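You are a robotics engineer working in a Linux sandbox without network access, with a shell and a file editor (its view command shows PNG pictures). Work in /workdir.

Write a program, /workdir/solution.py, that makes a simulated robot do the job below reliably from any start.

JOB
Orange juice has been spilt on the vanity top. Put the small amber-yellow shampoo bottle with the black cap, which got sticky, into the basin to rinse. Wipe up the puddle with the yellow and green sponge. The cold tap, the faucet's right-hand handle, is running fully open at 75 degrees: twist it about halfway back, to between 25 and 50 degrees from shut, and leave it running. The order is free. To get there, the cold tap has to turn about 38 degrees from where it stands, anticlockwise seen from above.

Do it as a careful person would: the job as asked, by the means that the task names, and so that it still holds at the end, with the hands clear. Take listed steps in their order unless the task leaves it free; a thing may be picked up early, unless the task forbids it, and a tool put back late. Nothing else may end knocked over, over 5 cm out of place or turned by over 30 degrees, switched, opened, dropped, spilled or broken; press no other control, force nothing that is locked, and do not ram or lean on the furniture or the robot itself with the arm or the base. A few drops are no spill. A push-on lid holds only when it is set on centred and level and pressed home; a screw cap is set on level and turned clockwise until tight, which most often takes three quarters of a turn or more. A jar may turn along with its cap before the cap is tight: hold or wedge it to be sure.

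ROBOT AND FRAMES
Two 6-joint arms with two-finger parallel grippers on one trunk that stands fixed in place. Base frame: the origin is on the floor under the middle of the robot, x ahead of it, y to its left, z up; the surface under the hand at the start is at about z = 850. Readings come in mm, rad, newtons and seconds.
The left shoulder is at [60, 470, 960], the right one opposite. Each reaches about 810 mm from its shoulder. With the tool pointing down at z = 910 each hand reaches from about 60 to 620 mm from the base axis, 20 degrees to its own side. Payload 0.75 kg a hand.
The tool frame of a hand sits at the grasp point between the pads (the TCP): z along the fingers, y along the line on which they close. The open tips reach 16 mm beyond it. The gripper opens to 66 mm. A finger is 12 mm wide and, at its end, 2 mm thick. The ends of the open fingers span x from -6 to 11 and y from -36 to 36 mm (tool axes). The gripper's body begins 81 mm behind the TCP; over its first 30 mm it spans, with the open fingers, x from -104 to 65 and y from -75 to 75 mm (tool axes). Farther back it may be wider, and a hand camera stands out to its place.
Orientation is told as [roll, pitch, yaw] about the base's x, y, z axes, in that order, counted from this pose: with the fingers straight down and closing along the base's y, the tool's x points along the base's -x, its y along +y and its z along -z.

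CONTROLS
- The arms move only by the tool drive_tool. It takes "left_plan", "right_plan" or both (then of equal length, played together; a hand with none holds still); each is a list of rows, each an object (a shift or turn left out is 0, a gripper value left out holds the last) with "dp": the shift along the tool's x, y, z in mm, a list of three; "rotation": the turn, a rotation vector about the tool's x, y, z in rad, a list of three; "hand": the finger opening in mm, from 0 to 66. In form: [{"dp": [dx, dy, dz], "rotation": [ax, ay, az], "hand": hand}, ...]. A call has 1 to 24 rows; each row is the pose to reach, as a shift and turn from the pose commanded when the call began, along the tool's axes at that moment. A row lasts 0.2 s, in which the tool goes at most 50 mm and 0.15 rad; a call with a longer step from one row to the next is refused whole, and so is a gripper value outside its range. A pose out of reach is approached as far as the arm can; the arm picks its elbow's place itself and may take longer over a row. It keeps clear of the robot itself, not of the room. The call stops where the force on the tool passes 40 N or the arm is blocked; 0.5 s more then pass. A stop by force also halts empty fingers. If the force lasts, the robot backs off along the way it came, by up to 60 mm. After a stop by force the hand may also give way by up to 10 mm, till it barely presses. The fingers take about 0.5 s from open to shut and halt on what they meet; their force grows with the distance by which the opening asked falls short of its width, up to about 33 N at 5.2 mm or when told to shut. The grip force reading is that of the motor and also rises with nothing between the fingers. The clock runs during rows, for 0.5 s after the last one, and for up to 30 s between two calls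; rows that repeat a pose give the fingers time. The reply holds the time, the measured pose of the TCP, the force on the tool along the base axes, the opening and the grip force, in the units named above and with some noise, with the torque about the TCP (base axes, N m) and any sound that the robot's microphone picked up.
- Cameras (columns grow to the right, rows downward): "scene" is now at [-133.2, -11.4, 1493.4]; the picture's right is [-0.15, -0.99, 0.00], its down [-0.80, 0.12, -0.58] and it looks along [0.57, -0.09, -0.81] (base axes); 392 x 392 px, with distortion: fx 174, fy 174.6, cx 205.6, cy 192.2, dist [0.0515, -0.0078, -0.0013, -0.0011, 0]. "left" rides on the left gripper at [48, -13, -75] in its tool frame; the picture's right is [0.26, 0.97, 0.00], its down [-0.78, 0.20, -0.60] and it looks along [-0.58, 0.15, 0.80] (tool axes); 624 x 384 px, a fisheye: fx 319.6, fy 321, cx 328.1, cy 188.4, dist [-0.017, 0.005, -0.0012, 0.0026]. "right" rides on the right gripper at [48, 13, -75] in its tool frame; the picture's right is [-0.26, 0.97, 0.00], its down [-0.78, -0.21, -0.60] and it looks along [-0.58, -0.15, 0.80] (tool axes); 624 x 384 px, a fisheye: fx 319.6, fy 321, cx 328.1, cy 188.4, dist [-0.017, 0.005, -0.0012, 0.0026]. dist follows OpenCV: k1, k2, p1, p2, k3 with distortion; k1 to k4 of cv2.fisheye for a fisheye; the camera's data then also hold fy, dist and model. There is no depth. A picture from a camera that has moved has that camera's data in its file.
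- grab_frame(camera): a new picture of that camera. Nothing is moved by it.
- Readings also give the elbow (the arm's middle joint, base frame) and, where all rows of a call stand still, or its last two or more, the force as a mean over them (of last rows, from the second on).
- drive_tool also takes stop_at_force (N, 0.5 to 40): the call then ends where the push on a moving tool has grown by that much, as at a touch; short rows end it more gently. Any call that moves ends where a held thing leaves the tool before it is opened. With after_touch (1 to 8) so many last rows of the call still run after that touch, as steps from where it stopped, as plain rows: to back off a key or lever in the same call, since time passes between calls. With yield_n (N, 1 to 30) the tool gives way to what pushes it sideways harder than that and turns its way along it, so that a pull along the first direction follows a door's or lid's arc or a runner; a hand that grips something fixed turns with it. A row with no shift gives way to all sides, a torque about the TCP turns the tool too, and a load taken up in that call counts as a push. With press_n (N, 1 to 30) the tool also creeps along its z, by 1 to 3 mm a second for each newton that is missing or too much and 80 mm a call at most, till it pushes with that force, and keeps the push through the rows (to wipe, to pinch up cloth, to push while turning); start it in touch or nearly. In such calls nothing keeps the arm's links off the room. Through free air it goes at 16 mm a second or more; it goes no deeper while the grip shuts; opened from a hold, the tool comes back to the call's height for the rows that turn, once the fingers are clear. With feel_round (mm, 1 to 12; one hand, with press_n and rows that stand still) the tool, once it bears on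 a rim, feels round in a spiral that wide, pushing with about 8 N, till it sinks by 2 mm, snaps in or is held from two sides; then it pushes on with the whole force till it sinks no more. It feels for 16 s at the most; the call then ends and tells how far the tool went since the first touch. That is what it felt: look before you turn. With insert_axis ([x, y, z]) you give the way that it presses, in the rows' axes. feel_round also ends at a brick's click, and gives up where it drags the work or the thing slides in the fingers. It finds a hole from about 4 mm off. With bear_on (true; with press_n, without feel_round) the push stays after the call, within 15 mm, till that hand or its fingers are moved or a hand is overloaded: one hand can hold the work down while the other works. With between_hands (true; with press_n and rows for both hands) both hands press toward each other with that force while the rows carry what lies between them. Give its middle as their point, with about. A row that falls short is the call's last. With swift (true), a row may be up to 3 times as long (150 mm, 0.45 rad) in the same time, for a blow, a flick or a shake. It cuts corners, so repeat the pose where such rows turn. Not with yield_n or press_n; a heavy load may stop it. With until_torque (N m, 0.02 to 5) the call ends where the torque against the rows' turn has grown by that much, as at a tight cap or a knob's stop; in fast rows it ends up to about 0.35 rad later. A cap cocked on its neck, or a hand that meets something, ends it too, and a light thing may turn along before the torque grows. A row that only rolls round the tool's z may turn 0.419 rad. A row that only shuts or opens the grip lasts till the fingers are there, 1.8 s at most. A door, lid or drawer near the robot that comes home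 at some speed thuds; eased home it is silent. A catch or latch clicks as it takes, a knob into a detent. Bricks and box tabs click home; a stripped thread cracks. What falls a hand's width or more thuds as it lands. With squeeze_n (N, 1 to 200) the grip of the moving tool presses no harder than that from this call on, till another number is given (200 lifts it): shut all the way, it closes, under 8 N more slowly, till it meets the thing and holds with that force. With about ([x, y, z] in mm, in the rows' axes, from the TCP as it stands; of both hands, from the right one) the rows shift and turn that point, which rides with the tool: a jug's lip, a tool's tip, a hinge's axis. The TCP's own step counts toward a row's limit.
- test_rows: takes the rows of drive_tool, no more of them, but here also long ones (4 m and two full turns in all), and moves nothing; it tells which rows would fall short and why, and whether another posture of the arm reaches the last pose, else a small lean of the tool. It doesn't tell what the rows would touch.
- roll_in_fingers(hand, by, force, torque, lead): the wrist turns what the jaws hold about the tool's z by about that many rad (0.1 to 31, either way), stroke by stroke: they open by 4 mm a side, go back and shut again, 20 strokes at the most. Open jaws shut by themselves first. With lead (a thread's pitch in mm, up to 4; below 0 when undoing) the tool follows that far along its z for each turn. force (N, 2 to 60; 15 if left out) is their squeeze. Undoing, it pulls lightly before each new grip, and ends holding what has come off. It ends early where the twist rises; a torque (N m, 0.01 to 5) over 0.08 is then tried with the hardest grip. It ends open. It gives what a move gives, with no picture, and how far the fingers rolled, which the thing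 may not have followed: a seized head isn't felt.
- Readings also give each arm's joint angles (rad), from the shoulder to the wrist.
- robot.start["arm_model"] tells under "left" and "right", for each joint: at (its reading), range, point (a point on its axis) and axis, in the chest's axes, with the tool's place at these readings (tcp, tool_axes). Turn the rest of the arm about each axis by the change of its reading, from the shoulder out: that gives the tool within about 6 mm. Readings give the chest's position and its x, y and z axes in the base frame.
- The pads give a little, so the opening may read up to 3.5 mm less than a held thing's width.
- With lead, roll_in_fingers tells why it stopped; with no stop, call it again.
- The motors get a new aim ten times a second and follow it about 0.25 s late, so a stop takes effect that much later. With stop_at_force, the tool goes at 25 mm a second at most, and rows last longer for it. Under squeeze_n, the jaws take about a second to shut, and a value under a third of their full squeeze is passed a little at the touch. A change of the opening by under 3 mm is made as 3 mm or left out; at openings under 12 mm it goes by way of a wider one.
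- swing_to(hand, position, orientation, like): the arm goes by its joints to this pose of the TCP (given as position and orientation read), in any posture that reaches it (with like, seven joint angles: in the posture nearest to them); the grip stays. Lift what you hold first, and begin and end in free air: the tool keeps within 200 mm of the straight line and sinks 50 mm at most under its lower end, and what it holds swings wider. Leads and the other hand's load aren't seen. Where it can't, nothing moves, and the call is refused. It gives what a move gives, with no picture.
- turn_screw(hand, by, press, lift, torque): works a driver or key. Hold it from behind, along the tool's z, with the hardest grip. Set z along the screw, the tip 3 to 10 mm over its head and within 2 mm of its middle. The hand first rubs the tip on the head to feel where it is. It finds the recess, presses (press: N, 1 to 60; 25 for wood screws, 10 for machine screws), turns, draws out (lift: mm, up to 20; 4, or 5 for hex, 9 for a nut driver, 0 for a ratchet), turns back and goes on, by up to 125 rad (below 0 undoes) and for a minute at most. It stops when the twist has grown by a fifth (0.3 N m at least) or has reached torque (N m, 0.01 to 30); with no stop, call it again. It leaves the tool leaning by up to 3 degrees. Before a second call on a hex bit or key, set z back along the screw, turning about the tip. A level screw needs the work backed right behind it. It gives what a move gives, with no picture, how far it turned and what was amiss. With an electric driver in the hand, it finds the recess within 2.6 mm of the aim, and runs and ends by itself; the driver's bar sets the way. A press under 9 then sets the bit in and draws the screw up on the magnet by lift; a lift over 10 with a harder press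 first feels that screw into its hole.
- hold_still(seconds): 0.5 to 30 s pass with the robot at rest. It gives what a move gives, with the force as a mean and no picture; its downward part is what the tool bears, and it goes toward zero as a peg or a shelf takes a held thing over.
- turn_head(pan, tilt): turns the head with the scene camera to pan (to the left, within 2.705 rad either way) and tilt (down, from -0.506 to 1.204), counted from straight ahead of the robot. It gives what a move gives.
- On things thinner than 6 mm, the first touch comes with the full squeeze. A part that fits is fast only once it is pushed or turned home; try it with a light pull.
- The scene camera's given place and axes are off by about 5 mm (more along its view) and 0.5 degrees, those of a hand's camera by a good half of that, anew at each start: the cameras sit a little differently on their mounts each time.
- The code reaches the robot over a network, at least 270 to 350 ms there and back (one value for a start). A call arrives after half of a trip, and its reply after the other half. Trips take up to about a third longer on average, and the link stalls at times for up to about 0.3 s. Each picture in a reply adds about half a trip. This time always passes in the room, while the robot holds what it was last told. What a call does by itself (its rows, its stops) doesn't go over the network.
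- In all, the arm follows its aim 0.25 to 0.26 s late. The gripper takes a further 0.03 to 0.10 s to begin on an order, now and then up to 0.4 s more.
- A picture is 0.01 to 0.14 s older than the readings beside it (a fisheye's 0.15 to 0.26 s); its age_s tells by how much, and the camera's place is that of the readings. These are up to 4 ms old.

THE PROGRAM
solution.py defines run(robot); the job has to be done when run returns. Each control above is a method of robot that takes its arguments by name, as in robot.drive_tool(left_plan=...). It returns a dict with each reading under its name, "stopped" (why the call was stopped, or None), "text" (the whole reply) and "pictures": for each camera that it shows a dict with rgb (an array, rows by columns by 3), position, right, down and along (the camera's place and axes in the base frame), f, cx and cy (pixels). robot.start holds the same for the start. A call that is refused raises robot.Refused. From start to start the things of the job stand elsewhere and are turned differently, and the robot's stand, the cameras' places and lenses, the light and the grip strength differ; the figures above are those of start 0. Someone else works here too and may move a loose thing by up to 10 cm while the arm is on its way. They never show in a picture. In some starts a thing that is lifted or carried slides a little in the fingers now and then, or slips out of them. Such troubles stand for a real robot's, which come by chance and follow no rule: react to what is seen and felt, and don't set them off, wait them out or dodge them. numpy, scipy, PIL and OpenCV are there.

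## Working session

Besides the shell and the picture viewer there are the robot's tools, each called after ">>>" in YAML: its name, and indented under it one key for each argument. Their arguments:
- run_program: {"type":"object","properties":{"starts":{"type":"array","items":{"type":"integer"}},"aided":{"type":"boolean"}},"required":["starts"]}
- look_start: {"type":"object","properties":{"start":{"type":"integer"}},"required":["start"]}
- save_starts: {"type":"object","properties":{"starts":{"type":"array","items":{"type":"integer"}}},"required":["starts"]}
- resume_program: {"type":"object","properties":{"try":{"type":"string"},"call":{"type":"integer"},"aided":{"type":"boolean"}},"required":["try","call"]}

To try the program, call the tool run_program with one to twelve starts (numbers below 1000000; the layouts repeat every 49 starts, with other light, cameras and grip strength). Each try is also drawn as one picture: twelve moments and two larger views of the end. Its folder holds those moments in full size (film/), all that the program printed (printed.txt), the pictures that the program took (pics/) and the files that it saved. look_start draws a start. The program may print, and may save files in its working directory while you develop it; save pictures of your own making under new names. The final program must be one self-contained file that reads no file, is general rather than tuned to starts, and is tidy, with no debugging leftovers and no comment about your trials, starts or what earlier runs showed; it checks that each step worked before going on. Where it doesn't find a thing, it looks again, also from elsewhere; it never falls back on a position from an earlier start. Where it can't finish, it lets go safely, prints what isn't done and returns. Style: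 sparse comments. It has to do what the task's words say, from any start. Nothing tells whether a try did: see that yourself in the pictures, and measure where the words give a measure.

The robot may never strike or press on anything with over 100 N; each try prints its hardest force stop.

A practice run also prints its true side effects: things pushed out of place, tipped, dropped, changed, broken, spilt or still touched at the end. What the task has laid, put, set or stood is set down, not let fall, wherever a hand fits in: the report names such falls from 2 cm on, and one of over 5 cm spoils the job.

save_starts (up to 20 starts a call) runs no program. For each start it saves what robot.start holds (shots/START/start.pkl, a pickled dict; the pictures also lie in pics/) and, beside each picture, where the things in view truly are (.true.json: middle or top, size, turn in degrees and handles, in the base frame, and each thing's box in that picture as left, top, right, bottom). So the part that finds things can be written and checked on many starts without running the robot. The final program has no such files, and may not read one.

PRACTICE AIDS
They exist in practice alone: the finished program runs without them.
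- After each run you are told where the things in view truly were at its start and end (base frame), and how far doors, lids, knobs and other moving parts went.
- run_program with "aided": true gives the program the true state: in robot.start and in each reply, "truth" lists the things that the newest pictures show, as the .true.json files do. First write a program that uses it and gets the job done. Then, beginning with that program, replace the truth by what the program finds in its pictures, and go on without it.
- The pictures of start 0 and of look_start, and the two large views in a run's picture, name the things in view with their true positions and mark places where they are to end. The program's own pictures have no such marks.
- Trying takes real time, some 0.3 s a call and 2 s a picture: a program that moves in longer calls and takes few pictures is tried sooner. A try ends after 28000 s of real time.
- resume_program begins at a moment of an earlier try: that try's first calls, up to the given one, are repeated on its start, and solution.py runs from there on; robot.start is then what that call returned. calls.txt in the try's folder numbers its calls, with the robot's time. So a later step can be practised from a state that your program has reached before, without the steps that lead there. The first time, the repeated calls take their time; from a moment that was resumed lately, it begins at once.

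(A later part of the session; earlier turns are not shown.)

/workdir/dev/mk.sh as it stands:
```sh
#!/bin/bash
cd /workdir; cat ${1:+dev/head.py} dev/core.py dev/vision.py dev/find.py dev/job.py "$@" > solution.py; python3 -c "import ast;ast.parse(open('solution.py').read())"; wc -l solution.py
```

```bash
cd /workdir && cat dev/job.py
```

```text
CRUISE = TOP + 160
SIGN = {"left": 1.0, "right": -1.0}
TIPS = np.array([2.5, 0.0, 16.0])
LEFT_TIP = np.array([2.5, 33.0, 16.0])
FINIAL_FROM_BASIN = np.array([232.0, -53.0, 77.0])
SHUT_HEADING = 270
TAP_GOAL = 39
EMPTY = 18
OVERVIEW, LATEST = slice(6), slice(-2, None)


class Failed(Exception):
    pass


def bearing(vector):
    return np.arctan2(vector[1], vector[0])


def level(point, z):
    return np.r_[point[:2], z]


def reach(arm, point, tool_point, least=0, swing=0):
    """The least leaning pose, heading away from the shoulder, that brings a point of the tool to this point."""
    for lean in range(least, 59, 2):
        R = attitude(bearing(point - arm.shoulder) + rad(swing), rad(lean))
        if arm.spare(point - R @ tool_point, R) > 20:
            break
    return point - R @ tool_point, R


def in_reach(arm, p, R):
    while arm.spare(p, R) < 12 and norm((p - arm.shoulder)[:2]) > 200:
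        p = p - 3 * heading(bearing(p - arm.shoulder))
    return p, R


def drawn_back(arm, p, R):
    """The pose back along the fingers at which their tips clear the bottle's cap."""
    return in_reach(arm, p - R[:, 2] * max(TOP + 125 - p[2], 0) / max(-R[2, 2], 0.6), R)


def move(arm, p, R, **options):
    for _ in range(3):
        stopped = arm.go(p, R, **options)
        if not stopped:
            return
    raise Failed(f"the {arm.side} arm was stopped: {stopped}")


def travel(arm, p, R, **options):
    """Move to a pose, over the things on the top unless it is close by."""
    at, axes = arm.pose()
    if norm((p - at)[:2]) > 70:
        for point, turned in ((at, axes), (p, R)):
            if point[2] < CRUISE - 15:
                move(arm, *in_reach(arm, level(point, CRUISE), turned))
    move(arm, p, R, **options)


def bring(arm, p, R, **options):
    """Move with the bottle; tells whether it is still held."""
    for _ in range(3):
        if arm.width < EMPTY or not arm.go(*in_reach(arm, p, R), **options):
            break
        arm.grip(0)
    return arm.width > EMPTY


def lower(arm, down, R):
    """Sink in small steps till the bottle bears on the ground; the joints' friction would fool a force stop."""
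    lag = 0.0
    for _ in range(40):
        z = arm.pose()[0][2]
        if lag > 12 or z < down[2] - 2 or not bring(arm, level(down, z - 8), R, step=5):
            return
        lag = max(0.0, lag + 7 - (z - arm.pose()[0][2]))


def let_go(arm):
    if arm.width < 54:
        arm.grip(arm.width + 12)
    arm.grip(66)
    move(arm, *drawn_back(arm, *arm.pose()))


def park(arm):
    p = np.array([330, 330 * SIGN[arm.side], TOP + 210])
    if norm(arm.pose()[0] - p) > 30:
        travel(arm, p, attitude(rad(-10 * SIGN[arm.side])))


def grasp_pose(arm, bottle, lean):
    """A low hold on the body, which leaves the bottle room to slide."""
    outward = bearing(bottle.middle - arm.shoulder)
    if bottle.axis[2] > 0.7:
        R = attitude(outward, rad(lean))
        return bottle.middle - 10 * UP - TIPS[0] * R[:, 0], R
    yaw = outward + (bearing(bottle.axis) - outward + np.pi / 2) % np.pi - np.pi / 2
    R = turn(rad(lean) * heading(outward - np.pi / 2)) @ attitude(yaw)
    return bottle.middle - 6 * bottle.axis + (3 + 28 * abs(R[2, 1])) * UP - TIPS[0] * R[:, 0], R


class Job:
    def __init__(self, robot):
        self.left, self.right = self.arms = [Arm(robot, "left"), Arm(robot, "right")]
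        self.survey = Survey(robot, self.arms)
        self.look = self.survey.look
        self.basin = None

    def make_room_for(self, arm):
        park(self.right if arm is self.left else self.left)

    def gaze(self, arm, point, distance=250, swing=0):
        between_fingers = np.array([-0.338, 0.133 * SIGN[arm.side], 0.932])
        self.make_room_for(arm)
        travel(arm, *reach(arm, point, arm.lens_place + distance * between_fingers, swing=swing))
        return self.look(arm)

    def search(self, name, finder, near=None):
        """Look round a point, then all over the top and into the basin, till the finder sees its thing."""
        places = [] if near is None else [near + [0, y, 0] for y in (0, -70, 70)]
        places += [self.basin + [x, y, 0] for y in (-350, -500, -220, -650) for x in (-120, 40)]
        for place in places + [self.basin, self.basin + [-200, 0, 0]]:
            arm = self.left if place[1] > self.basin[1] - 150 else self.right
            found = finder(self.gaze(arm, level(place, TOP)))
            if found is not None:
                return found
        raise Failed(f"the {name} was not found")

    def over_bowl(self, point, margin=0.0):
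        return norm((point - self.basin)[..., :2] / (BOWL + margin), axis=-1) < 1

    def get_bearings(self):
        left, right = self.arms
        for arm, x, y, yaw in ((right, 330, -330, 20), (left, 330, 220, 0), (right, 380, -200, 0), (left, 450, 150, 0)):
            move(arm, np.array([x, y, TOP + 205]), attitude(rad(yaw)))
            self.look(arm)
        self.survey.calibrate()
        self.basin = find_basin([view.classified() for view in self.survey.views if view.arm is left])
        for x, y in ((500, 250), (450, 400), (600, 150)):
            if self.basin is None:
                self.basin = find_basin([self.gaze(left, np.array([x, y, TOP]), 330)])
        if self.basin is None:
            raise Failed("the basin was not found")

    def give_up(self):
        for arm in self.arms:
            p, R = arm.pose()
            if 27 < arm.width < 36:
                lower(arm, level(p, 20 + (BOWL_FLOOR if self.over_bowl(p) else TOP)), R)
            let_go(arm)

    def measure_tap(self, near):
        """The cold tap's finial, and how far open the tap stands."""
        for swings in ((0, 0, 25), (12, -8, 18)):
            views = [self.gaze(self.left, near + [-20, -10, -10], distance, swing)
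                     for distance, swing in zip((300, 220, 240), swings)]
            tap = find_tap(views, near)
            if tap:
                return tap.middle, SHUT_HEADING - deg(bearing(tap.axis)) % 360
        raise Failed("the cold tap was not found")

    def push_lever(self, finial, start, end):
        """Sweep the left fingertip round the tap between two headings; tells the heading that it got to."""
        arm = self.left

        def pose(angle, back=0, up=0):
            tip = finial + 53 * heading(rad(angle)) - 12 * UP
            for yaw in range(10, -21, -1):
                R = attitude(rad(yaw), rad(64))
                if arm.spare(tip - R @ LEFT_TIP, R) > 18:
                    break
            return tip - R @ LEFT_TIP - back * R[:, 2] + up * UP, R

        move(arm, *pose(start, 70, 30))
        move(arm, *pose(start, 35), within=3)
        self.look(arm)
        if not arm.go(*pose(start), step=10, within=2):
            for angle in np.linspace(start, end, int((end - start) / 10) + 2)[1:]:
                if arm.go(*pose(angle), step=4):
                    break
        p, R = arm.pose()
        reached = deg(bearing(p + R @ LEFT_TIP - finial)) % 360
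        free = max(start, reached - 16)
        move(arm, *pose(free), step=6)
        move(arm, *pose(free, 70, 30))
        return reached

    def turn_tap(self):
        finial, angle = self.measure_tap(self.basin + FINIAL_FROM_BASIN)
        lead = 5.0  # degrees by which the lever runs ahead of the fingertip
        for _ in range(4):
            if angle < TAP_GOAL + 6:
                break
            reached = self.push_lever(finial, SHUT_HEADING - angle - 17, SHUT_HEADING - TAP_GOAL - lead)
            before, (finial, angle) = angle, self.measure_tap(finial)
            lead = np.clip(SHUT_HEADING - angle - reached + 2, -3, 15) if angle < before - 3 else lead - 4
        if not 26 < angle < 49:
            raise Failed(f"the tap stands at about {angle:.0f} degrees")

    def bottle_in(self, view):
        # Only from above the bowl can a bottle that stands in front of it not pass for one inside.
        return (find_bottle_in_bowl(view, self.basin) if self.over_bowl(view.p) else None) or find_bottle(view)

    def handover_spot(self):
        """A place on the top, between the basin, the front edge and the sponge, that both hands reach."""
        spots = level_grid(self.basin + [-190, -260, 0], self.basin + [-100, -120, 0], 5)
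        spots = spots[~self.over_bowl(spots, 45)]
        room = np.minimum(555 - norm((spots - self.left.shoulder)[:, :2], axis=1),
                          690 - norm((spots - self.right.shoulder)[:, :2], axis=1))
        sponge = self.last_sponge()
        if sponge:
            room = np.minimum(room, sponge_outline(spots - sponge.middle, bearing(sponge.axis)) - 15)
        return spots[np.argmax(room)]

    def pick(self, arm, bottle, lean):
        """Grip the bottle once it is seen to stay put; tells where it was last seen and whether it is held."""
        self.make_room_for(arm)
        for _ in range(4):
            travel(arm, *drawn_back(arm, *grasp_pose(arm, bottle, lean)), within=3)
            expected, bottle = bottle, find_bottle(self.look(arm))
            if not bottle:
                return expected, False
            p, R = grasp_pose(arm, bottle, lean)
            if arm.spare(p, R) < 12:
                break
            if norm(bottle.middle - expected.middle) < 8 and norm(turn_of(R @ arm.pose()[1].T)) < 0.25:
                if not arm.go(p, R, step=10, within=3):
                    arm.grip(0, squeeze_n=30)
                if 24 < arm.width < 36:
                    return bottle, True
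                let_go(arm)
                break
        return bottle, False

    def carry(self, arm, bottle, spot, R):
        """Take the held bottle to a spot, just clear of the sponge's height, and set it down there."""
        p, axes = arm.pose()
        down = level(spot + R @ axes.T @ (p - bottle.middle), spot[2] + p[2] - TOP)
        gripped, height, slid = self.look(arm), 44, False
        for share in np.linspace(0, 1, int(norm((down - p)[:2]) / 85) + 2):
            at, turned = level(p + share * (down - p), p[2]), turn(share * turn_of(R @ axes.T)) @ axes
            if not bring(arm, at + height * UP, turned, within=5):
                return
            if self.over_bowl(at) and self.over_bowl(spot):
                bring(arm, down + 110 * UP, R)
                bring(arm, down + height * UP, R)
                break
            if not slid and has_slid(gripped, self.look(arm), bottle):
                if share == 0:
                    down, R = p, axes
                    break
                height, slid = height + 18, True
                bring(arm, at + height * UP, turned)
        lower(arm, down, R)

    def rinse_bottle(self):
        """Only the left hand reaches into the basin; the right one first brings the bottle within its reach."""
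        left, right = self.arms
        seen = self.survey.recall(find_bottle, OVERVIEW)
        near = max(seen, key=lambda thing: thing.fit).middle if seen else None
        bottle = self.search("bottle", self.bottle_in, near)
        for _ in range(12):
            if bottle.middle[2] < TOP:
                return
            arm, lean, spot = left, 0, level(self.basin + [0, 52, 0], BOWL_FLOOR)
            if left.spare(*grasp_pose(left, bottle, 0)) < 20:
                arm, spot = right, self.handover_spot()
                ends = bottle, bottle._replace(middle=level(spot, bottle.middle[2]))
                for lean in range(20 if bottle.axis[2] > 0.7 else 0, 50, 2):
                    if all(right.spare(*grasp_pose(right, end, lean)) > 25 for end in ends):
                        break
            bottle, holding = self.pick(arm, bottle, lean)
            near = bottle.middle
            if holding:
                swing = turn(UP * (bearing(spot - arm.shoulder) - bearing(near - arm.shoulder)))
                self.carry(arm, bottle, spot, attitude(rad(-90)) if arm is left else swing @ arm.pose()[1])
                near = arm.pose()[0]
                let_go(arm)
            bottle = self.bottle_in(self.look(arm)) or self.search("bottle", self.bottle_in, near)
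        raise Failed("the bottle could not be moved")

    def last_sponge(self):
        seen = self.survey.recall(find_sponge, LATEST) or self.survey.recall(find_sponge, OVERVIEW)
        return max(seen, key=lambda thing: thing.fit, default=None)

    def hover(self, middle):
        """Hold the fingers just off the sponge, following it if it has been moved; tells where it is."""
        arm = self.right
        for _ in range(5):
            p, R = reach(arm, middle + 34 * UP, TIPS, 28)
            travel(arm, p - 62 * R[:, 2], R)
            sponge = find_sponge(self.look(arm))
            if sponge and norm(sponge.middle - middle) < 30:
                return sponge
            if not sponge:
                arm.grip(66)
                sponge = self.search("sponge", find_sponge, middle)
                self.make_room_for(arm)
                arm.grip(24)
            middle = sponge.middle
        raise Failed("the sponge could not be reached")

    def slide(self, sponge, goal):
        """Press on the sponge and rub it along the top to a goal, with a new hold for each stroke lest it tip."""
        arm = self.right
        for _ in range(8):
            length = norm(goal - sponge.middle) + 1e-6
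            way = (goal - sponge.middle) / length
            start = sponge.middle - 12 * way
            end = start + way * length / np.ceil(length / 145)
            lean = max(np.arccos(-reach(arm, point + 22 * UP, TIPS, 28)[1][2, 2]) for point in (start, end))
            for point, height, options in ((start, 44, {}), (start, 23, {"step": 8, "within": 3}),
                                           (end, 23, {"step": 12}), (end, 50, {})):
                R = attitude(bearing(point - arm.shoulder), lean)
                move(arm, point + height * UP - R @ TIPS, R, **options)
            sponge = self.hover(end + 12 * way)
            if norm(goal - sponge.middle) < np.clip(0.3 * length, 25, 40):
                return sponge
        raise Failed("the sponge does not follow the hand")

    def rub_over(self, sponge, juice):
        """Wipe to and fro along the sponge's length, from the near side of the juice to the far one."""
        toward = juice.mean(0) - sponge.middle
        along, across = (way if way @ toward > 0 else -way for way in (sponge.axis, np.cross(UP, sponge.axis)))
        u, v = juice @ along, juice @ across
        ends = u.min() - 22, u.max() + 22
        lanes = np.linspace(v.min() - 14, max(v.max() - 12, v.mean()), int(np.ptp(v) / 12) + 2)
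        for k, lane in enumerate(np.r_[lanes[0], lanes, lanes[-1]]):
            sponge = self.slide(sponge, ends[k % 2] * along + lane * across + TOP * UP)
        return sponge

    def wipe(self):
        arm = self.right

        def puddle(view):
            patches = find_juice(view, self.basin + [-220, -750, 0], self.basin + [240, -150, 0], 400)
            return patches[0] if patches else None

        sponge = self.last_sponge()
        seen = self.survey.recall(puddle, OVERVIEW)
        juice = self.search("puddle", puddle, max(seen, key=len).mean(0) if seen else None)
        middle, home = juice.mean(0), None
        sponge = sponge or self.search("sponge", find_sponge)
        for _ in range(4):
            self.make_room_for(arm)
            arm.grip(24)
            sponge = self.hover(sponge.middle)
            if home is None:
                home = middle + heading(bearing(sponge.middle - middle)) * max(125, norm(sponge.middle - middle))
            sponge = self.slide(self.rub_over(sponge, juice), home)
            arm.grip(66)
            views = (self.gaze(arm, middle, 220, swing) for swing in (0, -15))
            left_over = [patch for view in views for patch in find_juice(view, middle - 110, middle + 110, 12)]
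            if not left_over:
                return
            juice = np.vstack(left_over)
        raise Failed("some juice is still there")


def run(robot):
    def attempt(name, step, *arguments):
        try:
            step(*arguments)
        except (Failed, robot.Refused) as error:
            print(f"Not done: {name} ({error})")
            return False
        return True

    job = Job(robot)
    if attempt("any part of the job", job.get_bearings):
        for name, step in (("turning the cold tap down", job.turn_tap),
                           ("putting the bottle into the basin", job.rinse_bottle),
                           ("wiping up the juice", job.wipe)):
            if not attempt(name, step):
                attempt("letting go", job.give_up)
    for arm in job.arms:
        attempt(f"taking the {arm.side} hand away", park, arm)
```

```bash
cd /workdir && cat dev/vision.py dev/find.py
```

```text
class View:
    """A picture with its lens and its camera's pose."""

    def __init__(self, picture):
        self.rgb = np.ascontiguousarray(picture["rgb"])
        self.gray = cv2.cvtColor(self.rgb, cv2.COLOR_RGB2GRAY)
        self.p = np.array(picture["position"], float)
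        self.R = Rotation.from_matrix(np.array([picture[k] for k in ("right", "down", "along")]).T).as_matrix()
        self.K = np.array([[picture["f"], 0, picture["cx"]], [0, picture["fy"], picture["cy"]], [0, 0, 1.0]])
        self.dist = np.array(picture["dist"], float)
        self.fisheye = picture["model"] == "fisheye"

    def pixels(self, points):
        return self.lens((np.asarray(points, float) - self.p) @ self.R)

    def lens(self, local):
        x, y, z = np.moveaxis(local, -1, 0)
        k = self.dist
        if self.fisheye:
            r = np.hypot(x, y) + 1e-9
            t = np.arctan2(r, z)
            gain = t * np.polyval([k[3], k[2], k[1], k[0], 1], t * t) / r
            a, b = x * gain, y * gain
        else:
            x, y = x / np.maximum(z, 1e-3), y / np.maximum(z, 1e-3)
            r2 = np.minimum(x * x + y * y, 4)
            gain = np.polyval([k[4], k[1], k[0], 1], r2)
            a = x * gain + 2 * k[2] * x * y + k[3] * (r2 + 2 * x * x)
            b = y * gain + 2 * k[3] * x * y + k[2] * (r2 + 2 * y * y)
        return np.stack([a * self.K[0, 0] + self.K[0, 2], b * self.K[1, 1] + self.K[1, 2]], -1)

    def rays(self, pixels):
        undistort = cv2.fisheye.undistortPoints if self.fisheye else cv2.undistortPoints
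        flat = undistort(np.asarray(pixels, float).reshape(-1, 1, 2), self.K, self.dist).reshape(-1, 2)
        rays = np.c_[flat, np.ones(len(flat))] @ self.R.T
        return rays / norm(rays, axis=1, keepdims=True)

    def on_level(self, pixels, z):
        rays = self.rays(pixels)
        return self.p + rays * ((z - self.p[2]) / np.minimum(rays[:, 2:], -1e-3))

    def sample(self, image, points):
        return lookup(image, self.pixels(points))

    def classified(self):
        """A copy with masks of the colours that matter, judged against the stone's own colour."""
        view = copy(self)
        red, warm, light = np.moveaxis(tint(cv2.GaussianBlur(self.rgb, (0, 0), 1)) - self.stone, -1, 0)
        view.red, view.warm, view.light = red, warm, light
        view.green = mask((red < -0.2) & (warm > -0.16))
        view.amber = mask((warm > 0.42) & (red > 0.07 + 0.16 * warm) & (red < 0.15 + 0.35 * warm))
        view.tan = mask((red + warm > -0.05) & (red > 0.06))
        view.juice = mask((red > 0.16) & (warm > 0) & (warm < 0.45) & (light > -0.15))
        view.white = mask((warm < -0.04) & (red > -0.2) & (light > 0.2), 5)
        view.body = np.maximum(view.amber, mask((light > -0.1) & (warm < 0.42)) * 0.8)
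        view.cap = mask((light < 0.15) & (red > 0.04 + 0.3 * warm) & (warm < 0.3))
        shade = mask((cv2.GaussianBlur(light, (0, 0), 1.5) < -0.6) & (view.green + view.amber == 0), 13)
        view.clear = cv2.erode(1 - shade, np.ones((9, 9)), borderValue=0)
        return view


def tint(rgb):
    red, green, blue = np.moveaxis(np.log(rgb.astype(np.float32) + 6), -1, 0)
    return np.stack([red - green, green - blue, green], -1)


def mask(condition, size=3):
    return cv2.morphologyEx(condition.astype(np.float32), cv2.MORPH_OPEN, np.ones((size, size)))


def blobs(image, least):
    """Index arrays (row, column) of an image's connected patches, largest first."""
    _, labels, stats, _ = cv2.connectedComponentsWithStats((image > 0.5).astype(np.uint8))
    order = 1 + np.argsort(-stats[1:, cv2.CC_STAT_AREA])
    return [np.argwhere(labels == i) for i in order[:12] if stats[i, cv2.CC_STAT_AREA] >= least]


def lookup(image, pixels, mode=cv2.INTER_LINEAR):
    """Values of an image at an array of pixels; zero outside it."""
    flat = np.clip(pixels, -9, 9999).astype(np.float32).reshape(-1, 2)
    padded = np.resize(flat, (-(-len(flat) // 512), 512, 2))
    values = cv2.remap(image, padded, None, mode).reshape((-1,) + image.shape[2:])
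    return values[:len(flat)].reshape(pixels.shape[:-1] + image.shape[2:])


def level_grid(low, high, step, z=TOP):
    x, y = np.meshgrid(np.arange(low[0], high[0], step), np.arange(low[1], high[1], step), indexing="ij")
    return np.stack([x, y, np.full(x.shape, z)], -1)


def mount_offset(views, offset, axes):
    """Where a hand camera sits in its tool frame, from the outline of the open fingertips."""
    shade = np.mean([np.log(view.gray.astype(np.float32) + 20) for view in views], 0)
    edges = [((-11, 35.5, -9), (-2.1, 33.1, 16)), ((-2.1, 33.1, 16), (7.5, 33.1, 16)), ((7.5, 35.4, 16), (13, 45.1, -9))]
    points, normals = [], []
    for side in (-1, 1):
        inside = views[0].lens((np.array([0, 36 * side, 0]) - offset) @ axes)
        for a, b in edges:
            edge = np.linspace(a, b, 20)[2:-2] * [1, side, 1]
            pixels = views[0].lens((edge - offset) @ axes)
            normal = (pixels[-1] - pixels[0])[::-1] * [1, -1]
            normal *= np.sign(normal @ (pixels.mean(0) - inside)) / norm(normal)
            points.append(edge)
            normals.append(np.tile(normal, (len(edge), 1)))
    points, normals = np.vstack(points), np.vstack(normals)
    for step, count, blur in ((1.5, 6, 3.0), (0.5, 4, 1.5), (0.2, 3, 1.0)):
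        tries = offset + step * (np.indices((2 * count + 1,) * 3).reshape(3, -1).T - count)
        pixels = views[0].lens((points - tries[:, None]) @ axes)
        soft = cv2.GaussianBlur(shade, (0, 0), blur)
        contrast = lookup(soft, pixels + normals * blur) - lookup(soft, pixels - normals * blur)
        offset = tries[np.argmax(contrast.mean(1))]
    return offset


OFFSET_SPREAD = rad([2, 1, 1, 4, 1.5, 1.5])
PLAY = np.array([1.2, 1.2, 1.2, 0.004, 0.004, 0.004])


class Survey:
    """Finds the true pose of each hand picture, and the arms' joint offsets, by matching the grain of the stone."""

    def __init__(self, robot, arms):
        self.robot, self.arms = robot, arms
        self.views, self.links = [], []
        self.sift = cv2.SIFT_create(2000, contrastThreshold=0.025)
        for arm in arms:
            view = View(robot.start["pictures"][arm.side])
            arm.lens_axes = arm.read_R.T @ view.R
            arm.lens_given = arm.lens_place = arm.read_R.T @ (view.p - arm.read_p)
            arm.stone = np.array([0.02, 0.2, 4.6], np.float32)
        for arm in arms:
            self.add(arm, robot.start["pictures"][arm.side])

    def look(self, arm):
        return self.add(arm, self.robot.grab_frame(camera=arm.side)["pictures"][arm.side])

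    def add(self, arm, picture):
        view = View(picture)
        view.arm, view.width, view.joints = arm, arm.width, arm.joints
        self.place(view, *arm.pose())
        self.describe(view)
        others = sorted((v for v in self.views if v.matched or not self.links),
                        key=lambda v: norm(v.p - view.p) + 250 * norm(v.R[:, 2] - view.R[:, 2]))
        links = [link for link in (self.match(view, other) for other in others[:5]) if link]
        self.views.append(view)
        self.links += links
        view.matched = bool(links)
        for link in links:
            link[1].matched = True
        if links:
            self.adjust(*((self.views, self.links) if len(self.views) < 8 else ([view], links)))
            spots = view.lens(np.vstack([link[2] for link in links]))
            arm.stone = np.median(tint(lookup(cv2.blur(view.rgb, (7, 7)), spots)), 0)
        view.stone = arm.stone
        return view.classified()

    def recall(self, finder, which):
        """What the finder sees in a slice of the pictures taken so far."""
        found = (finder(view.classified()) for view in self.views[which])
        return [thing for thing in found if thing is not None]

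    @staticmethod
    def place(view, p, R):
        view.tool_p, view.tool_R = p, R
        view.p, view.R = p + R @ view.arm.lens_place, R @ view.arm.lens_axes

    def describe(self, view):
        height = max(view.p[2] - TOP, 40)
        step, span = max(0.7, height / 250), min(520, 2 * height + 110)
        low = np.maximum(view.p[:2] - span, [150, -900])
        grid = level_grid(low, np.maximum(np.minimum(view.p[:2] + span, [765, 900]), low + 50), step)
        pixels = view.pixels(grid)
        inside = cv2.erode(lookup(np.ones_like(view.gray), pixels), np.ones((9, 9)))
        keys, view.marks = self.sift.detectAndCompute(lookup(view.gray, pixels, cv2.INTER_CUBIC), inside)
        spots = low + step * np.array([key.pt[::-1] for key in keys]).reshape(-1, 2)
        local = (np.c_[spots, np.full(len(spots), TOP)] - view.p) @ view.R
        view.mark_rays = local / norm(local, axis=1, keepdims=True)

    @staticmethod
    def hits(view, local):
        """Points of the top along rays, their slopes by the view's shift and twist, and their scatter."""
        rays = local @ view.R.T
        rays[:, 2] = np.minimum(rays[:, 2], -0.02)
        length = (TOP - view.p[2]) / rays[:, 2]
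        points = view.p + rays * length[:, None]
        slide = np.concatenate([np.tile(np.eye(2), (len(rays), 1, 1)), -(rays[:, :2] / rays[:, 2:])[..., None]], 2)
        swing = np.cross((points - view.tool_p)[:, None], slide)
        return points[:, :2], np.concatenate([slide, swing], 2), np.abs(length) / np.sqrt(-rays[:, 2]) / 450

    def match(self, a, b):
        if min(len(a.mark_rays), len(b.mark_rays)) < 30:
            return None
        pairs = np.array([(m.queryIdx, m.trainIdx) for m, second in cv2.BFMatcher().knnMatch(a.marks, b.marks, k=2)
                          if m.distance < 0.85 * second.distance], int).reshape(-1, 2)
        rays_a, rays_b = a.mark_rays[pairs[:, 0]], b.mark_rays[pairs[:, 1]]
        at_a, at_b = self.hits(a, rays_a)[0], self.hits(b, rays_b)[0]
        near = np.flatnonzero(norm(at_a - at_b, axis=1) < 110)
        if len(near) < 25:
            return None
        _, fits = cv2.findHomography(at_a[near], at_b[near], cv2.USAC_MAGSAC, 2.5)
        good = near[fits.ravel() > 0] if fits is not None else []
        if len(good) < 25:
            return None
        return a, b, rays_a[good], rays_b[good]

    @staticmethod
    def misfit(view):
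        p, R, J = view.arm.forward(view.joints + view.arm.offset)
        return np.r_[view.tool_p - p, turn_of(view.tool_R @ R.T)], J

    def adjust(self, views, links):
        slot = {id(part): np.arange(6 * i, 6 * i + 6) for i, part in enumerate(views + self.arms)}
        for spread in (20, 8, 3, 1.5, 1, 1):
            H, g = np.zeros((6 * len(slot),) * 2), np.zeros(6 * len(slot))

            def weigh(parts, J, error):
                J = J[:, np.repeat([id(part) in slot for part in parts], 6)]
                at = np.concatenate([slot[id(part)] for part in parts if id(part) in slot])
                H[np.ix_(at, at)] += J.T @ J
                g[at] += J.T @ error

            for arm in self.arms:
                weigh([arm], np.diag(1 / OFFSET_SPREAD), arm.offset / OFFSET_SPREAD)
            for view in self.views:
                if view.matched or id(view) in slot:
                    error, J = self.misfit(view)
                    weigh([view, view.arm], np.c_[np.eye(6), -J] / PLAY[:, None], error / PLAY)
            for a, b, rays_a, rays_b in links:
                some = slice(None, None, max(1, len(rays_a) // 120))
                (at_a, Ja, sa), (at_b, Jb, sb) = self.hits(a, rays_a[some]), self.hits(b, rays_b[some])
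                scatter = np.hypot(sa, sb)[:, None]
                error = (at_a - at_b) / scatter
                J = np.concatenate([Ja, -Jb], 2) / scatter[..., None]
                J[:, :, [2, 8]] -= error[..., None] / (a.p[2] + b.p[2] - 2 * TOP)
                weight = 0.5 / np.sqrt(1 + (error ** 2).sum(1, keepdims=True) / spread ** 2)
                weigh([a, b], (J * weight[..., None]).reshape(-1, 12), (error * weight).ravel())
            steps = -np.linalg.solve(H, g)
            for view in views:
                step = steps[slot[id(view)]]
                self.place(view, view.tool_p + step[:3], turn(step[3:]) @ view.tool_R)
            for arm in self.arms:
                arm.offset = arm.offset + steps[slot[id(arm)]]
        for view in views:
            error = self.misfit(view)[0]
            view.arm.shift, view.arm.twist = error[:3], turn(error[3:])

    def calibrate(self):
        for arm in self.arms:
            views = [view for view in self.views if view.arm is arm and view.width > 64]
            arm.lens_place = mount_offset(views, arm.lens_given, arm.lens_axes)
        for view in self.views:
            self.place(view, view.tool_p, view.tool_R)
        self.adjust(self.views, self.links)


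def find_sponge(view):
    """Middle (on the top) and heading of the sponge lying green side up, and the share of it that is seen."""
    best = None
    for blob in blobs(view.green, 150)[:3]:
        middle = view.on_level(blob.mean(0)[::-1], TOP + 29)[0]
        if norm(middle - view.p) > 600:
            continue
        grid = level_grid(middle - 100, middle + 100, 2, TOP + 29)
        green = view.sample(view.green, grid)
        evidence = green - view.sample(view.clear * (1 - view.green), grid)
        offsets = level_grid([-60, -60], [61, 61], 2, 0)
        for angle in rad(np.arange(-90, 90, 5)):
            shape = (sponge_outline(offsets, angle) < 0).astype(np.float32)
            scores = cv2.filter2D(evidence, -1, shape / shape.sum(), borderType=cv2.BORDER_CONSTANT)
            at = np.unravel_index(np.argmax(scores), scores.shape)
            if scores[at] > max(0.4, 0.85 * green.sum() / shape.sum(), best[0] if best else 0):
                best = scores[at], grid[at], angle
    if not best:
        return None
    seen, middle, angle = best
    edge = np.argwhere((view.green > cv2.erode(view.green, np.ones((3, 3)))) & (view.clear > 0))[:, ::-1]
    levels = np.array([view.on_level(edge, TOP + height) for height in (26, 31)])
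    levels = levels[:, np.abs(sponge_outline(levels[0] - middle, angle)) < 10]

    def misfit(x):
        gaps = sponge_outline(levels - middle - [x[0], x[1], 0], angle + x[2] / 50).min(0)
        return np.r_[gaps - x[3], 0.2 * x[:3], 3 * x[3]]

    x = least_squares(misfit, np.zeros(4), loss="cauchy").x
    return Thing(np.r_[middle[:2] + x[:2], TOP], heading(angle + x[2] / 50), seen)


def sponge_outline(offsets, angle):
    sides = np.abs(offsets @ np.array([heading(angle), heading(angle + np.pi / 2)]).T) - SPONGE / 2 + 7
    return norm(np.maximum(sides, 0), axis=-1) + np.minimum(sides.max(-1), 0) - 7


def bottle_scores(view, middles, axes):
    """How well the picture fits bottles with these middles and axes; 1 is a perfect fit."""
    middles, axes = np.broadcast_arrays(middles, axes)
    side = np.cross(axes, middles - view.p)
    side /= norm(side, axis=1, keepdims=True)
    frames = np.stack([axes, side, np.cross(axes, side)], 1)

    def band(heights, radius, angles, image):
        h, a = (part.ravel() for part in np.meshgrid(heights, rad(angles)))
        points = np.c_[h - 44, radius * np.sin(a), radius * np.cos(a)]
        return view.sample(image, middles[:, None] + points @ frames).mean(1)

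    front, back = np.arange(-80, 81, 20), np.arange(100, 261, 20)
    amber = (band([3, 8], 15, front, view.amber) + 2 * band([61, 64, 67], 14.5, front, view.amber)) / 3
    body = band(np.arange(14, 58, 7), 15, front, view.body)
    cap = (band([77, 81, 85], 11, front, view.cap) + band([88], 10, back, view.cap)) / 2
    around = band(np.arange(2, 68, 6), 18, [-90, 90], view.amber) + band([-2], 16, front, view.amber) / 2
    stray = band([76, 80, 84], 11.5, front, view.amber) + band([89], 14, back, view.cap) / 2
    return 0.5 * amber + 0.25 * body + 0.25 * cap - 0.4 * around - 0.25 * stray


def fit_bottle(view, middle, axis, shifts, turns):
    """Climb to the best fit, moving the bottle only along the given shifts and about the given turns."""
    steps = np.indices((3,) * (len(shifts) + len(turns))).reshape(len(shifts) + len(turns), -1).T - 1.0
    for size in (4, 4, 4, 2, 2, 2, 1, 1, 0.5):
        middles = middle + size * steps[:, :len(shifts)] @ shifts
        axes = axis + size / 40 * np.cross(steps[:, len(shifts):] @ turns, axis)
        axes /= norm(axes, axis=1, keepdims=True)
        scores = bottle_scores(view, middles, axes)
        best = np.argmax(scores - 1e-4 * np.abs(steps).sum(1))
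        middle, axis = middles[best], axes[best]
    return Thing(middle, axis, scores[best])


def find_bottle(view):
    """The bottle standing or lying on the top."""
    found, level = [], np.eye(3)[:2]
    patches = blobs(view.amber, 25)[:4]
    spots = np.vstack([patch[np.linspace(0, len(patch) - 1, 9).astype(int), ::-1] for patch in patches] or [[0, 0]])
    around = level_grid([-12, -12], [13, 13], 6, 0).reshape(-1, 3)
    standing = np.vstack([view.on_level(spots, TOP + height) for height in (5, 35, 62)])
    standing[:, 2] = TOP + 44
    middles = (standing[:, None] + around).reshape(-1, 3)
    found.append(fit_bottle(view, middles[np.argmax(bottle_scores(view, middles, UP))], UP, level, np.zeros((0, 3))))
    axes = np.array([heading(a) for a in rad(np.arange(0, 360, 15))])
    middles = (view.on_level(spots, TOP + 16)[:, None, None] + np.array([-20, 0, 20, 38])[:, None, None] * axes)
    middles, axes = (part.reshape(-1, 3) for part in np.broadcast_arrays(middles, axes))
    best = np.argmax(bottle_scores(view, middles, axes))
    found.append(fit_bottle(view, middles[best], axes[best], level, UP[None]))
    best = max(found, key=lambda thing: thing.fit)
    return best if best.fit > 0.6 and norm(best.middle - view.p) < 600 else None


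def has_slid(before, after, bottle):
    """Whether the held bottle's amber shoulder has left its place between two pictures."""
    window = np.zeros_like(before.amber)
    cv2.circle(window, np.round(before.pixels(bottle.middle + 16 * bottle.axis)).astype(int).tolist(), 60, 1, -1)
    window *= before.amber
    return (window * (after.warm > 0.25)).sum() < 0.35 * window.sum()


def find_bottle_in_bowl(view, basin):
    """The bowl's sheen pales the amber, so here the bottle is the warm patch with white all round it."""
    for blob in blobs(view.tan, 80):
        middle = view.on_level(blob.mean(0)[::-1], BOWL_FLOOR + 45)[0]
        ring = middle + 65 * np.array([heading(a) for a in rad(np.arange(0, 360, 15))])
        if norm((middle - basin)[:2] / BOWL) < 0.65 and view.sample(view.white, ring).mean() > 0.4:
            return Thing(middle, UP, 1.0)
    return None


def find_basin(views):
    """Middle of the white oval bowl."""
    grid = level_grid([100, -300], [1000, 800], 4, TOP - 15)
    evidence = np.mean([view.sample(view.white - view.clear * (1 - view.white), grid) for view in views], 0)
    oval = (norm(level_grid([-220, -220], [221, 221], 4)[..., :2] / BOWL, axis=-1) < 1).astype(np.float32)
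    scores = cv2.filter2D(evidence, -1, oval / oval.sum(), borderType=cv2.BORDER_CONSTANT)
    at = np.unravel_index(np.argmax(scores), scores.shape)
    return np.r_[grid[at][:2], TOP] if scores[at] > 0.3 else None


def find_juice(view, low, high, least):
    """The juice patches of at least this area on the stone within these bounds, as arrays of points."""
    grid = level_grid(low, high, 1.0)
    juice = view.sample(view.juice, grid)
    stone = view.sample(view.clear * (np.abs(view.red) < 0.12) * (np.abs(view.warm) < 0.2), grid)
    patches = []
    for blob in blobs(juice, least):
        patch = np.zeros(juice.shape, np.uint8)
        patch[tuple(blob.T)] = 1
        border = cv2.dilate(patch, np.ones((25, 25))) > cv2.dilate(patch, np.ones((11, 11)))
        if stone[border].mean() > 0.5:
            patches.append(grid[patch > 0])
    return patches


def ball_scores(view, image, middles, radius, sides):
    """How much balls at these middles stand out in an image against what lies on the given sides of them."""
    rays = (middles - view.p) / norm(middles - view.p, axis=-1, keepdims=True)
    across = np.cross(rays, UP) / norm(rays[..., :2], axis=-1, keepdims=True)
    upward = np.cross(across, rays)

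    def ring(size, angles):
        return np.mean([view.sample(image, middles + size * radius * (np.cos(a) * upward + np.sin(a) * across))
                        for a in rad(angles)], 0)

    return (ring(0.75, np.arange(0, 360, 45)) + ring(0.3, np.arange(0, 360, 90))) / 2 - ring(1.6, sides)


def find_tap(views, near):
    """The brass finial on the tap's axis, and the heading of the chrome lever under it."""
    grid = level_grid(near - 30, near + 30, 0.5, near[2])
    scores = np.mean([ball_scores(view, np.clip(view.warm, 0, 0.4) * np.clip(view.light + 0.3, 0, 0.6), grid, 5,
                                  np.arange(-90, 91, 30)) for view in views], 0)
    finial = grid[np.unravel_index(np.argmax(scores), scores.shape)]
    axes = np.array([heading(a) for a in rad(np.arange(185, 275, 0.5))])
    levers = 0
    for view in views:
        shine = np.clip(view.light - 1.5 * np.minimum(view.warm, 0), 0, 0.8)
        levers += ball_scores(view, shine, finial - 8 * UP + 61 * axes, 8.5, np.arange(0, 360, 30)) / len(views)
    return Thing(finial, axes[np.argmax(levers)], levers.max()) if scores.max() > 0.03 and levers.max() > 0.2 else None
```

```bash
cd /workdir && cat dev/head.py dev/trace.py dev/tr.sh; ls; ls runs 2>/dev/null | tail -30; df -h . | tail -1
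```

```text
import os
os.environ["OMP_NUM_THREADS"]=os.environ["OPENBLAS_NUM_THREADS"]="1"
import cv2; cv2.setNumThreads(1)

np.set_printoptions(precision=1,suppress=True,linewidth=220)
import time as _time
_F=open('trace.txt','w')
def _p(*a): print(*a,file=_F,flush=True)
_T={}; _R=[None]
def _fmt(x):
    if isinstance(x,Arm): return x.side[0].upper()
    if isinstance(x,Thing): return 'T(%s %s %.2f)'%(x.middle,np.array2string(x.axis,precision=2),x.fit)
    if isinstance(x,View): return 'view(m%d p%s res%s)'%(x.matched,x.tool_p,x.arm.shift)
    if isinstance(x,np.ndarray):
        if x.shape==(3,3): return 'R(yaw%.0f lean%.0f)'%(deg(np.arctan2(-x[1,0],-x[0,0])),deg(np.arccos(-x[2,2])))
        return str(x) if x.size<7 else 'arr%s~%s'%(x.shape,x.mean(0))
    if isinstance(x,(tuple,list)): return '('+' '.join(map(_fmt,x))+')'
    if isinstance(x,(float,np.floating)): return '%.1f'%x
    return str(x) if isinstance(x,(int,str,bool,type(None))) else ''
def _clock(): return '[%3d %5.1f]'%(len(_R[0].log)-1,_R[0].clock)
def _truth(*names):
    return ' '.join('%s=%s'%(n[:6],{k:_T[n][k] for k in('centre','tilt','now','top_z') if k in _T[n]}) for n in names if n in _T)
def _wrap(cls,name,extra=lambda *a:''):
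    f=getattr(cls,name)
    def g(self,*a,**k):
        o=f(self,*a,**k); _p(_clock(),name,_fmt(a),'->',_fmt(o),extra(self,*a)); return o
    setattr(cls,name,g)
_B='small shampoo bottle'
_wrap(Job,'get_bearings',lambda s:str(s.basin)+str([deg(a.offset) for a in s.arms]))
_wrap(Job,'measure_tap',lambda *a:_truth('cold tap'))
for _n in('push_lever','handover_spot'): _wrap(Job,_n)
for _n in('pick','carry','search','bottle_in'): _wrap(Job,_n,lambda *a:_truth(_B))
_wrap(Job,'hover',lambda *a:_truth('sponge'))
_wrap(Job,'rub_over')
_drive=Arm.drive
def _d(self,aims,**k):
    o=_drive(self,aims,**k)
    if o: _p(_clock(),'   STOP',self.side,o[:70],self.pose()[0],self.reply[self.side+'_force'],'spare %.0f'%self.spare(*self.pose()))
    return o
Arm.drive=_d
_fj=find_juice
def find_juice(v,*a):
    o=_fj(v,*a); _p(_clock(),'   juice',_fmt(o)); return o
_fb=find_bottle
def find_bottle(v):
    o=_fb(v)
    if v.tool_p[2]<995: _p(_clock(),'   near_bottle',_fmt(o),_truth(_B))
    return o
_lo=lower
def lower(a,d,R):
    _lo(a,d,R); _p(_clock(),'   lowered',a.pose()[0]-d,a.reply[a.side+'_force'],'w',a.width,_truth(_B))
_hs=has_slid
def has_slid(*a):
    o=_hs(*a)
    if o: _p(_clock(),'   SLID')
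    return o
_add=Survey.add
def _a(self,arm,pic):
    v=_add(self,arm,pic)
    if 18<arm.width<36 and arm.width>26: _p(_clock(),'   inhand',arm.side,'w',arm.width,'tool',v.tool_R.T@(np.array(_T[_B]['centre'])-v.tool_p) if _B in _T else '',_truth(_B))
    if not v.matched and len(self.views)>2: _p(_clock(),'   unmatched view',arm.side,v.tool_p)
    return v
Survey.add=_a

import pickle as _pickle
class _Proxy:
    def __init__(s, robot):
        s._r=robot; s.start=robot.start; s.Refused=robot.Refused; s.log=[('start',robot.start,{})]; s.clock=0; s.note(robot.start)
    def note(s,r):
        s.clock=r.get('clock',s.clock); t=r.get('truth',[])
        if isinstance(t,dict): t=t.get('things',t)
        for x in t: _T[x['name']]=x
    def __getattr__(s, name):
        f=getattr(s._r,name)
        def g(**k):
            o=f(**k); s.log.append((name,o,k)); s.note(o); return o
        return g
_inner=run
def run(robot):
    p=_R[0]=_Proxy(robot); t=_time.process_time()
    try: _inner(p)
    finally:
        print(_clock(),'END cpu %.0f'%(_time.process_time()-t)); _pickle.dump(p.log,open('log.pkl','wb'))
#!/bin/bash
# tr.sh pattern runs...
p=$1; shift
for r in "$@"; do echo "== $r"; grep -E "$p" /workdir/runs/$r/trace.txt | sed -E 's/small =//; s/cold t=//; s/sponge=//; s/.centre.: //; s/ \[0. 0. 1.\]/ up/g; s/ res\[[^]]*\]//; s/  +/ /g' | cut -c1-190; done
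dev
pics
runs
shots
solution.py
start0
tab.py
006_start3
007_start4
008_start0
009_start3
010_start3
011_start3
012_start3
013_start21
014_start21
015_start21
016_start17
016_start18
016_start2
016_start5
017_start0
018_start0
019_start17
019_start18
019_start2
019_start3
020_start1
020_start10
020_start4
020_start5
020_start6
020_start7
020_start8
020_start9
021_start1
021_start10
/dev/vda        252G  2.6G   79G   4% /
```

```bash
cd /workdir && dev/mk.sh dev/trace.py && python3 -m pyflakes solution.py 2>/dev/null | head
```

```text
1027 solution.py
```

>>> run_program:
  starts: [11,12,13,14]
  aided: true

```text
start 11: the program ran to its end; ended at 346 s after 200 calls; force stops 0; side effects: none; picture: runs/022_start11/film.png
truly, at the start (base frame, mm): small shampoo bottle middle [415.0, -170.0, 893.0], turned -126.0 degrees; basin top [513.0, 270.0, 682.0], turned -90.0 degrees; sponge middle [384.0, -21.0, 866.0]; cold tap middle [720.0, 210.0, 915.0], turned to 75.0 degrees (shut 0.0, open 75.0); lid middle [415.0, -170.0, 932.0], turned -126.0 degrees; drain stopper middle [513.0, 270.0, 694.0], slid to 0.0 (shut 0.0, open 10.0); hot tap middle [745.0, 354.0, 915.0], turned to 0.0 degrees (shut 0.0, open 75.0)
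truly, at the end (base frame, mm): small shampoo bottle middle [507.0, 319.0, 725.0], turned -135.0 degrees; basin top [513.0, 270.0, 682.0], turned -90.0 degrees; sponge middle [380.0, -25.0, 866.0]; cold tap middle [729.0, 196.0, 915.0], turned to 37.3 degrees (shut 0.0, open 75.0); lid middle [507.0, 319.0, 764.0], turned -135.0 degrees; drain stopper middle [513.0, 270.0, 694.0], slid to 0.0 (shut 0.0, open 10.0); hot tap middle [745.0, 354.0, 915.0], turned to 0.0 degrees (shut 0.0, open 75.0)
truly, parts that move: cold tap turns from 0 (shut) to 75 (open) degrees: 75 at the start, 37.3 to 75 on the way, 37.3 at the end; drain stopper slides from 0 (shut) to 10 (open) mm: 0 at the start, 0 to 0 on the way, 0 at the end; hot tap turns from 0 (shut) to 75 (open) degrees: 0 at the start, 0 to 0 on the way, 0 at the end; sanitiser pump slides from 0 (shut) to 13 (open) mm: -0 at the start, -0 to -0 on the way, -0 at the end; drain knob slides from 0 (shut) to 30 (open) mm: -0 at the start, -0 to -0 on the way, -0 at the end
[200 346.0] END cpu 49

start 12: the program ran to its end; ended at 369 s after 216 calls; force stops 0; side effects: none; picture: runs/022_start12/film.png
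truly, at the start (base frame, mm): small shampoo bottle middle [413.0, -245.0, 893.0], turned -128.0 degrees; basin top [513.0, 270.0, 682.0], turned -90.0 degrees; sponge middle [399.0, -122.0, 866.0]; cold tap middle [720.0, 210.0, 915.0], turned to 75.0 degrees (shut 0.0, open 75.0); lid middle [413.0, -245.0, 932.0], turned -128.0 degrees; sanitiser pump middle [763.0, 62.0, 1059.0], slid to -0.0 (shut 0.0, open 13.0)
truly, at the end (base frame, mm): small shampoo bottle middle [504.0, 318.0, 725.0], turned -133.0 degrees; basin top [513.0, 270.0, 682.0], turned -90.0 degrees; sponge middle [391.0, -126.0, 866.0]; cold tap middle [730.0, 196.0, 915.0], turned to 36.0 degrees (shut 0.0, open 75.0); lid middle [504.0, 318.0, 764.0], turned -133.0 degrees; drain stopper middle [513.0, 270.0, 694.0], slid to 0.0 (shut 0.0, open 10.0)
truly, parts that move: cold tap turns from 0 (shut) to 75 (open) degrees: 75 at the start, 36 to 75 on the way, 36 at the end; sanitiser pump slides from 0 (shut) to 13 (open) mm: -0 at the start, -0 to -0 on the way, -0 at the end; drain stopper slides from 0 (shut) to 10 (open) mm: 0 at the start, 0 to 0 on the way, 0 at the end; drain knob slides from 0 (shut) to 30 (open) mm: -0 at the start, -0 to -0 on the way, -0 at the end; hot tap turns from 0 (shut) to 75 (open) degrees: 0 at the start, 0 to 0 on the way, 0 at the end
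[216 368.6] END cpu 48

start 13: the program ran to its end; ended at 343 s after 198 calls; force stops 0; side effects: none; picture: runs/022_start13/film.png
truly, at the start (base frame, mm): small shampoo bottle middle [358.0, -289.0, 893.0], turned 24.0 degrees; basin top [513.0, 220.0, 682.0], turned -90.0 degrees; sponge middle [411.0, -84.0, 866.0]; cold tap middle [720.0, 160.0, 915.0], turned to 75.0 degrees (shut 0.0, open 75.0); lid middle [358.0, -289.0, 932.0], turned 24.0 degrees; drain stopper middle [513.0, 220.0, 694.0], slid to 0.0 (shut 0.0, open 10.0)
truly, at the end (base frame, mm): small shampoo bottle middle [515.0, 271.0, 725.0], turned 15.0 degrees; basin top [513.0, 220.0, 682.0], turned -90.0 degrees; sponge middle [401.0, -88.0, 866.0]; cold tap middle [729.0, 146.0, 915.0], turned to 38.0 degrees (shut 0.0, open 75.0); lid middle [515.0, 271.0, 764.0], turned 15.0 degrees; drain stopper middle [513.0, 220.0, 694.0], slid to 0.0 (shut 0.0, open 10.0); hot tap middle [745.0, 304.0, 915.0], turned to 0.0 degrees (shut 0.0, open 75.0)
truly, parts that move: cold tap turns from 0 (shut) to 75 (open) degrees: 75 at the start, 38 to 75 on the way, 38 at the end; drain stopper slides from 0 (shut) to 10 (open) mm: 0 at the start, 0 to 0 on the way, 0 at the end; hot tap turns from 0 (shut) to 75 (open) degrees: 0 at the start, 0 to 0 on the way, 0 at the end; sanitiser pump slides from 0 (shut) to 13 (open) mm: -0 at the start, -0 to -0 on the way, -0 at the end; drain knob slides from 0 (shut) to 30 (open) mm: -0 at the start, -0 to -0 on the way, -0 at the end
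[198 342.4] END cpu 42

start 14: the program ran to its end; ended at 353 s after 210 calls; force stops 0; side effects: none; picture: runs/022_start14/film.png
truly, at the start (base frame, mm): small shampoo bottle middle [374.0, -250.0, 893.0], turned 102.0 degrees; basin top [513.0, 270.0, 682.0], turned -90.0 degrees; sponge middle [347.0, -51.0, 866.0]; cold tap middle [720.0, 210.0, 915.0], turned to 75.0 degrees (shut 0.0, open 75.0); lid middle [374.0, -250.0, 932.0], turned 102.0 degrees
truly, at the end (base frame, mm): small shampoo bottle middle [511.0, 316.0, 725.0], turned 101.0 degrees; basin top [513.0, 270.0, 682.0], turned -90.0 degrees; sponge middle [338.0, -56.0, 866.0]; cold tap middle [729.0, 196.0, 915.0], turned to 37.8 degrees (shut 0.0, open 75.0); lid middle [511.0, 316.0, 764.0], turned 101.0 degrees; drain stopper middle [513.0, 270.0, 694.0], slid to 0.0 (shut 0.0, open 10.0); hot tap middle [745.0, 354.0, 915.0], turned to 0.0 degrees (shut 0.0, open 75.0)
truly, parts that move: cold tap turns from 0 (shut) to 75 (open) degrees: 75 at the start, 37.8 to 75 on the way, 37.8 at the end; drain stopper slides from 0 (shut) to 10 (open) mm: 0 at the start, 0 to 0 on the way, 0 at the end; sanitiser pump slides from 0 (shut) to 13 (open) mm: -0 at the start, -0 to -0 on the way, -0 at the end; drain knob slides from 0 (shut) to 30 (open) mm: -0 at the start, -0 to -0 on the way, -0 at the end; hot tap turns from 0 (shut) to 75 (open) degrees: 0 at the start, 0 to 0 on the way, 0 at the end
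[210 353.0] END cpu 45
```

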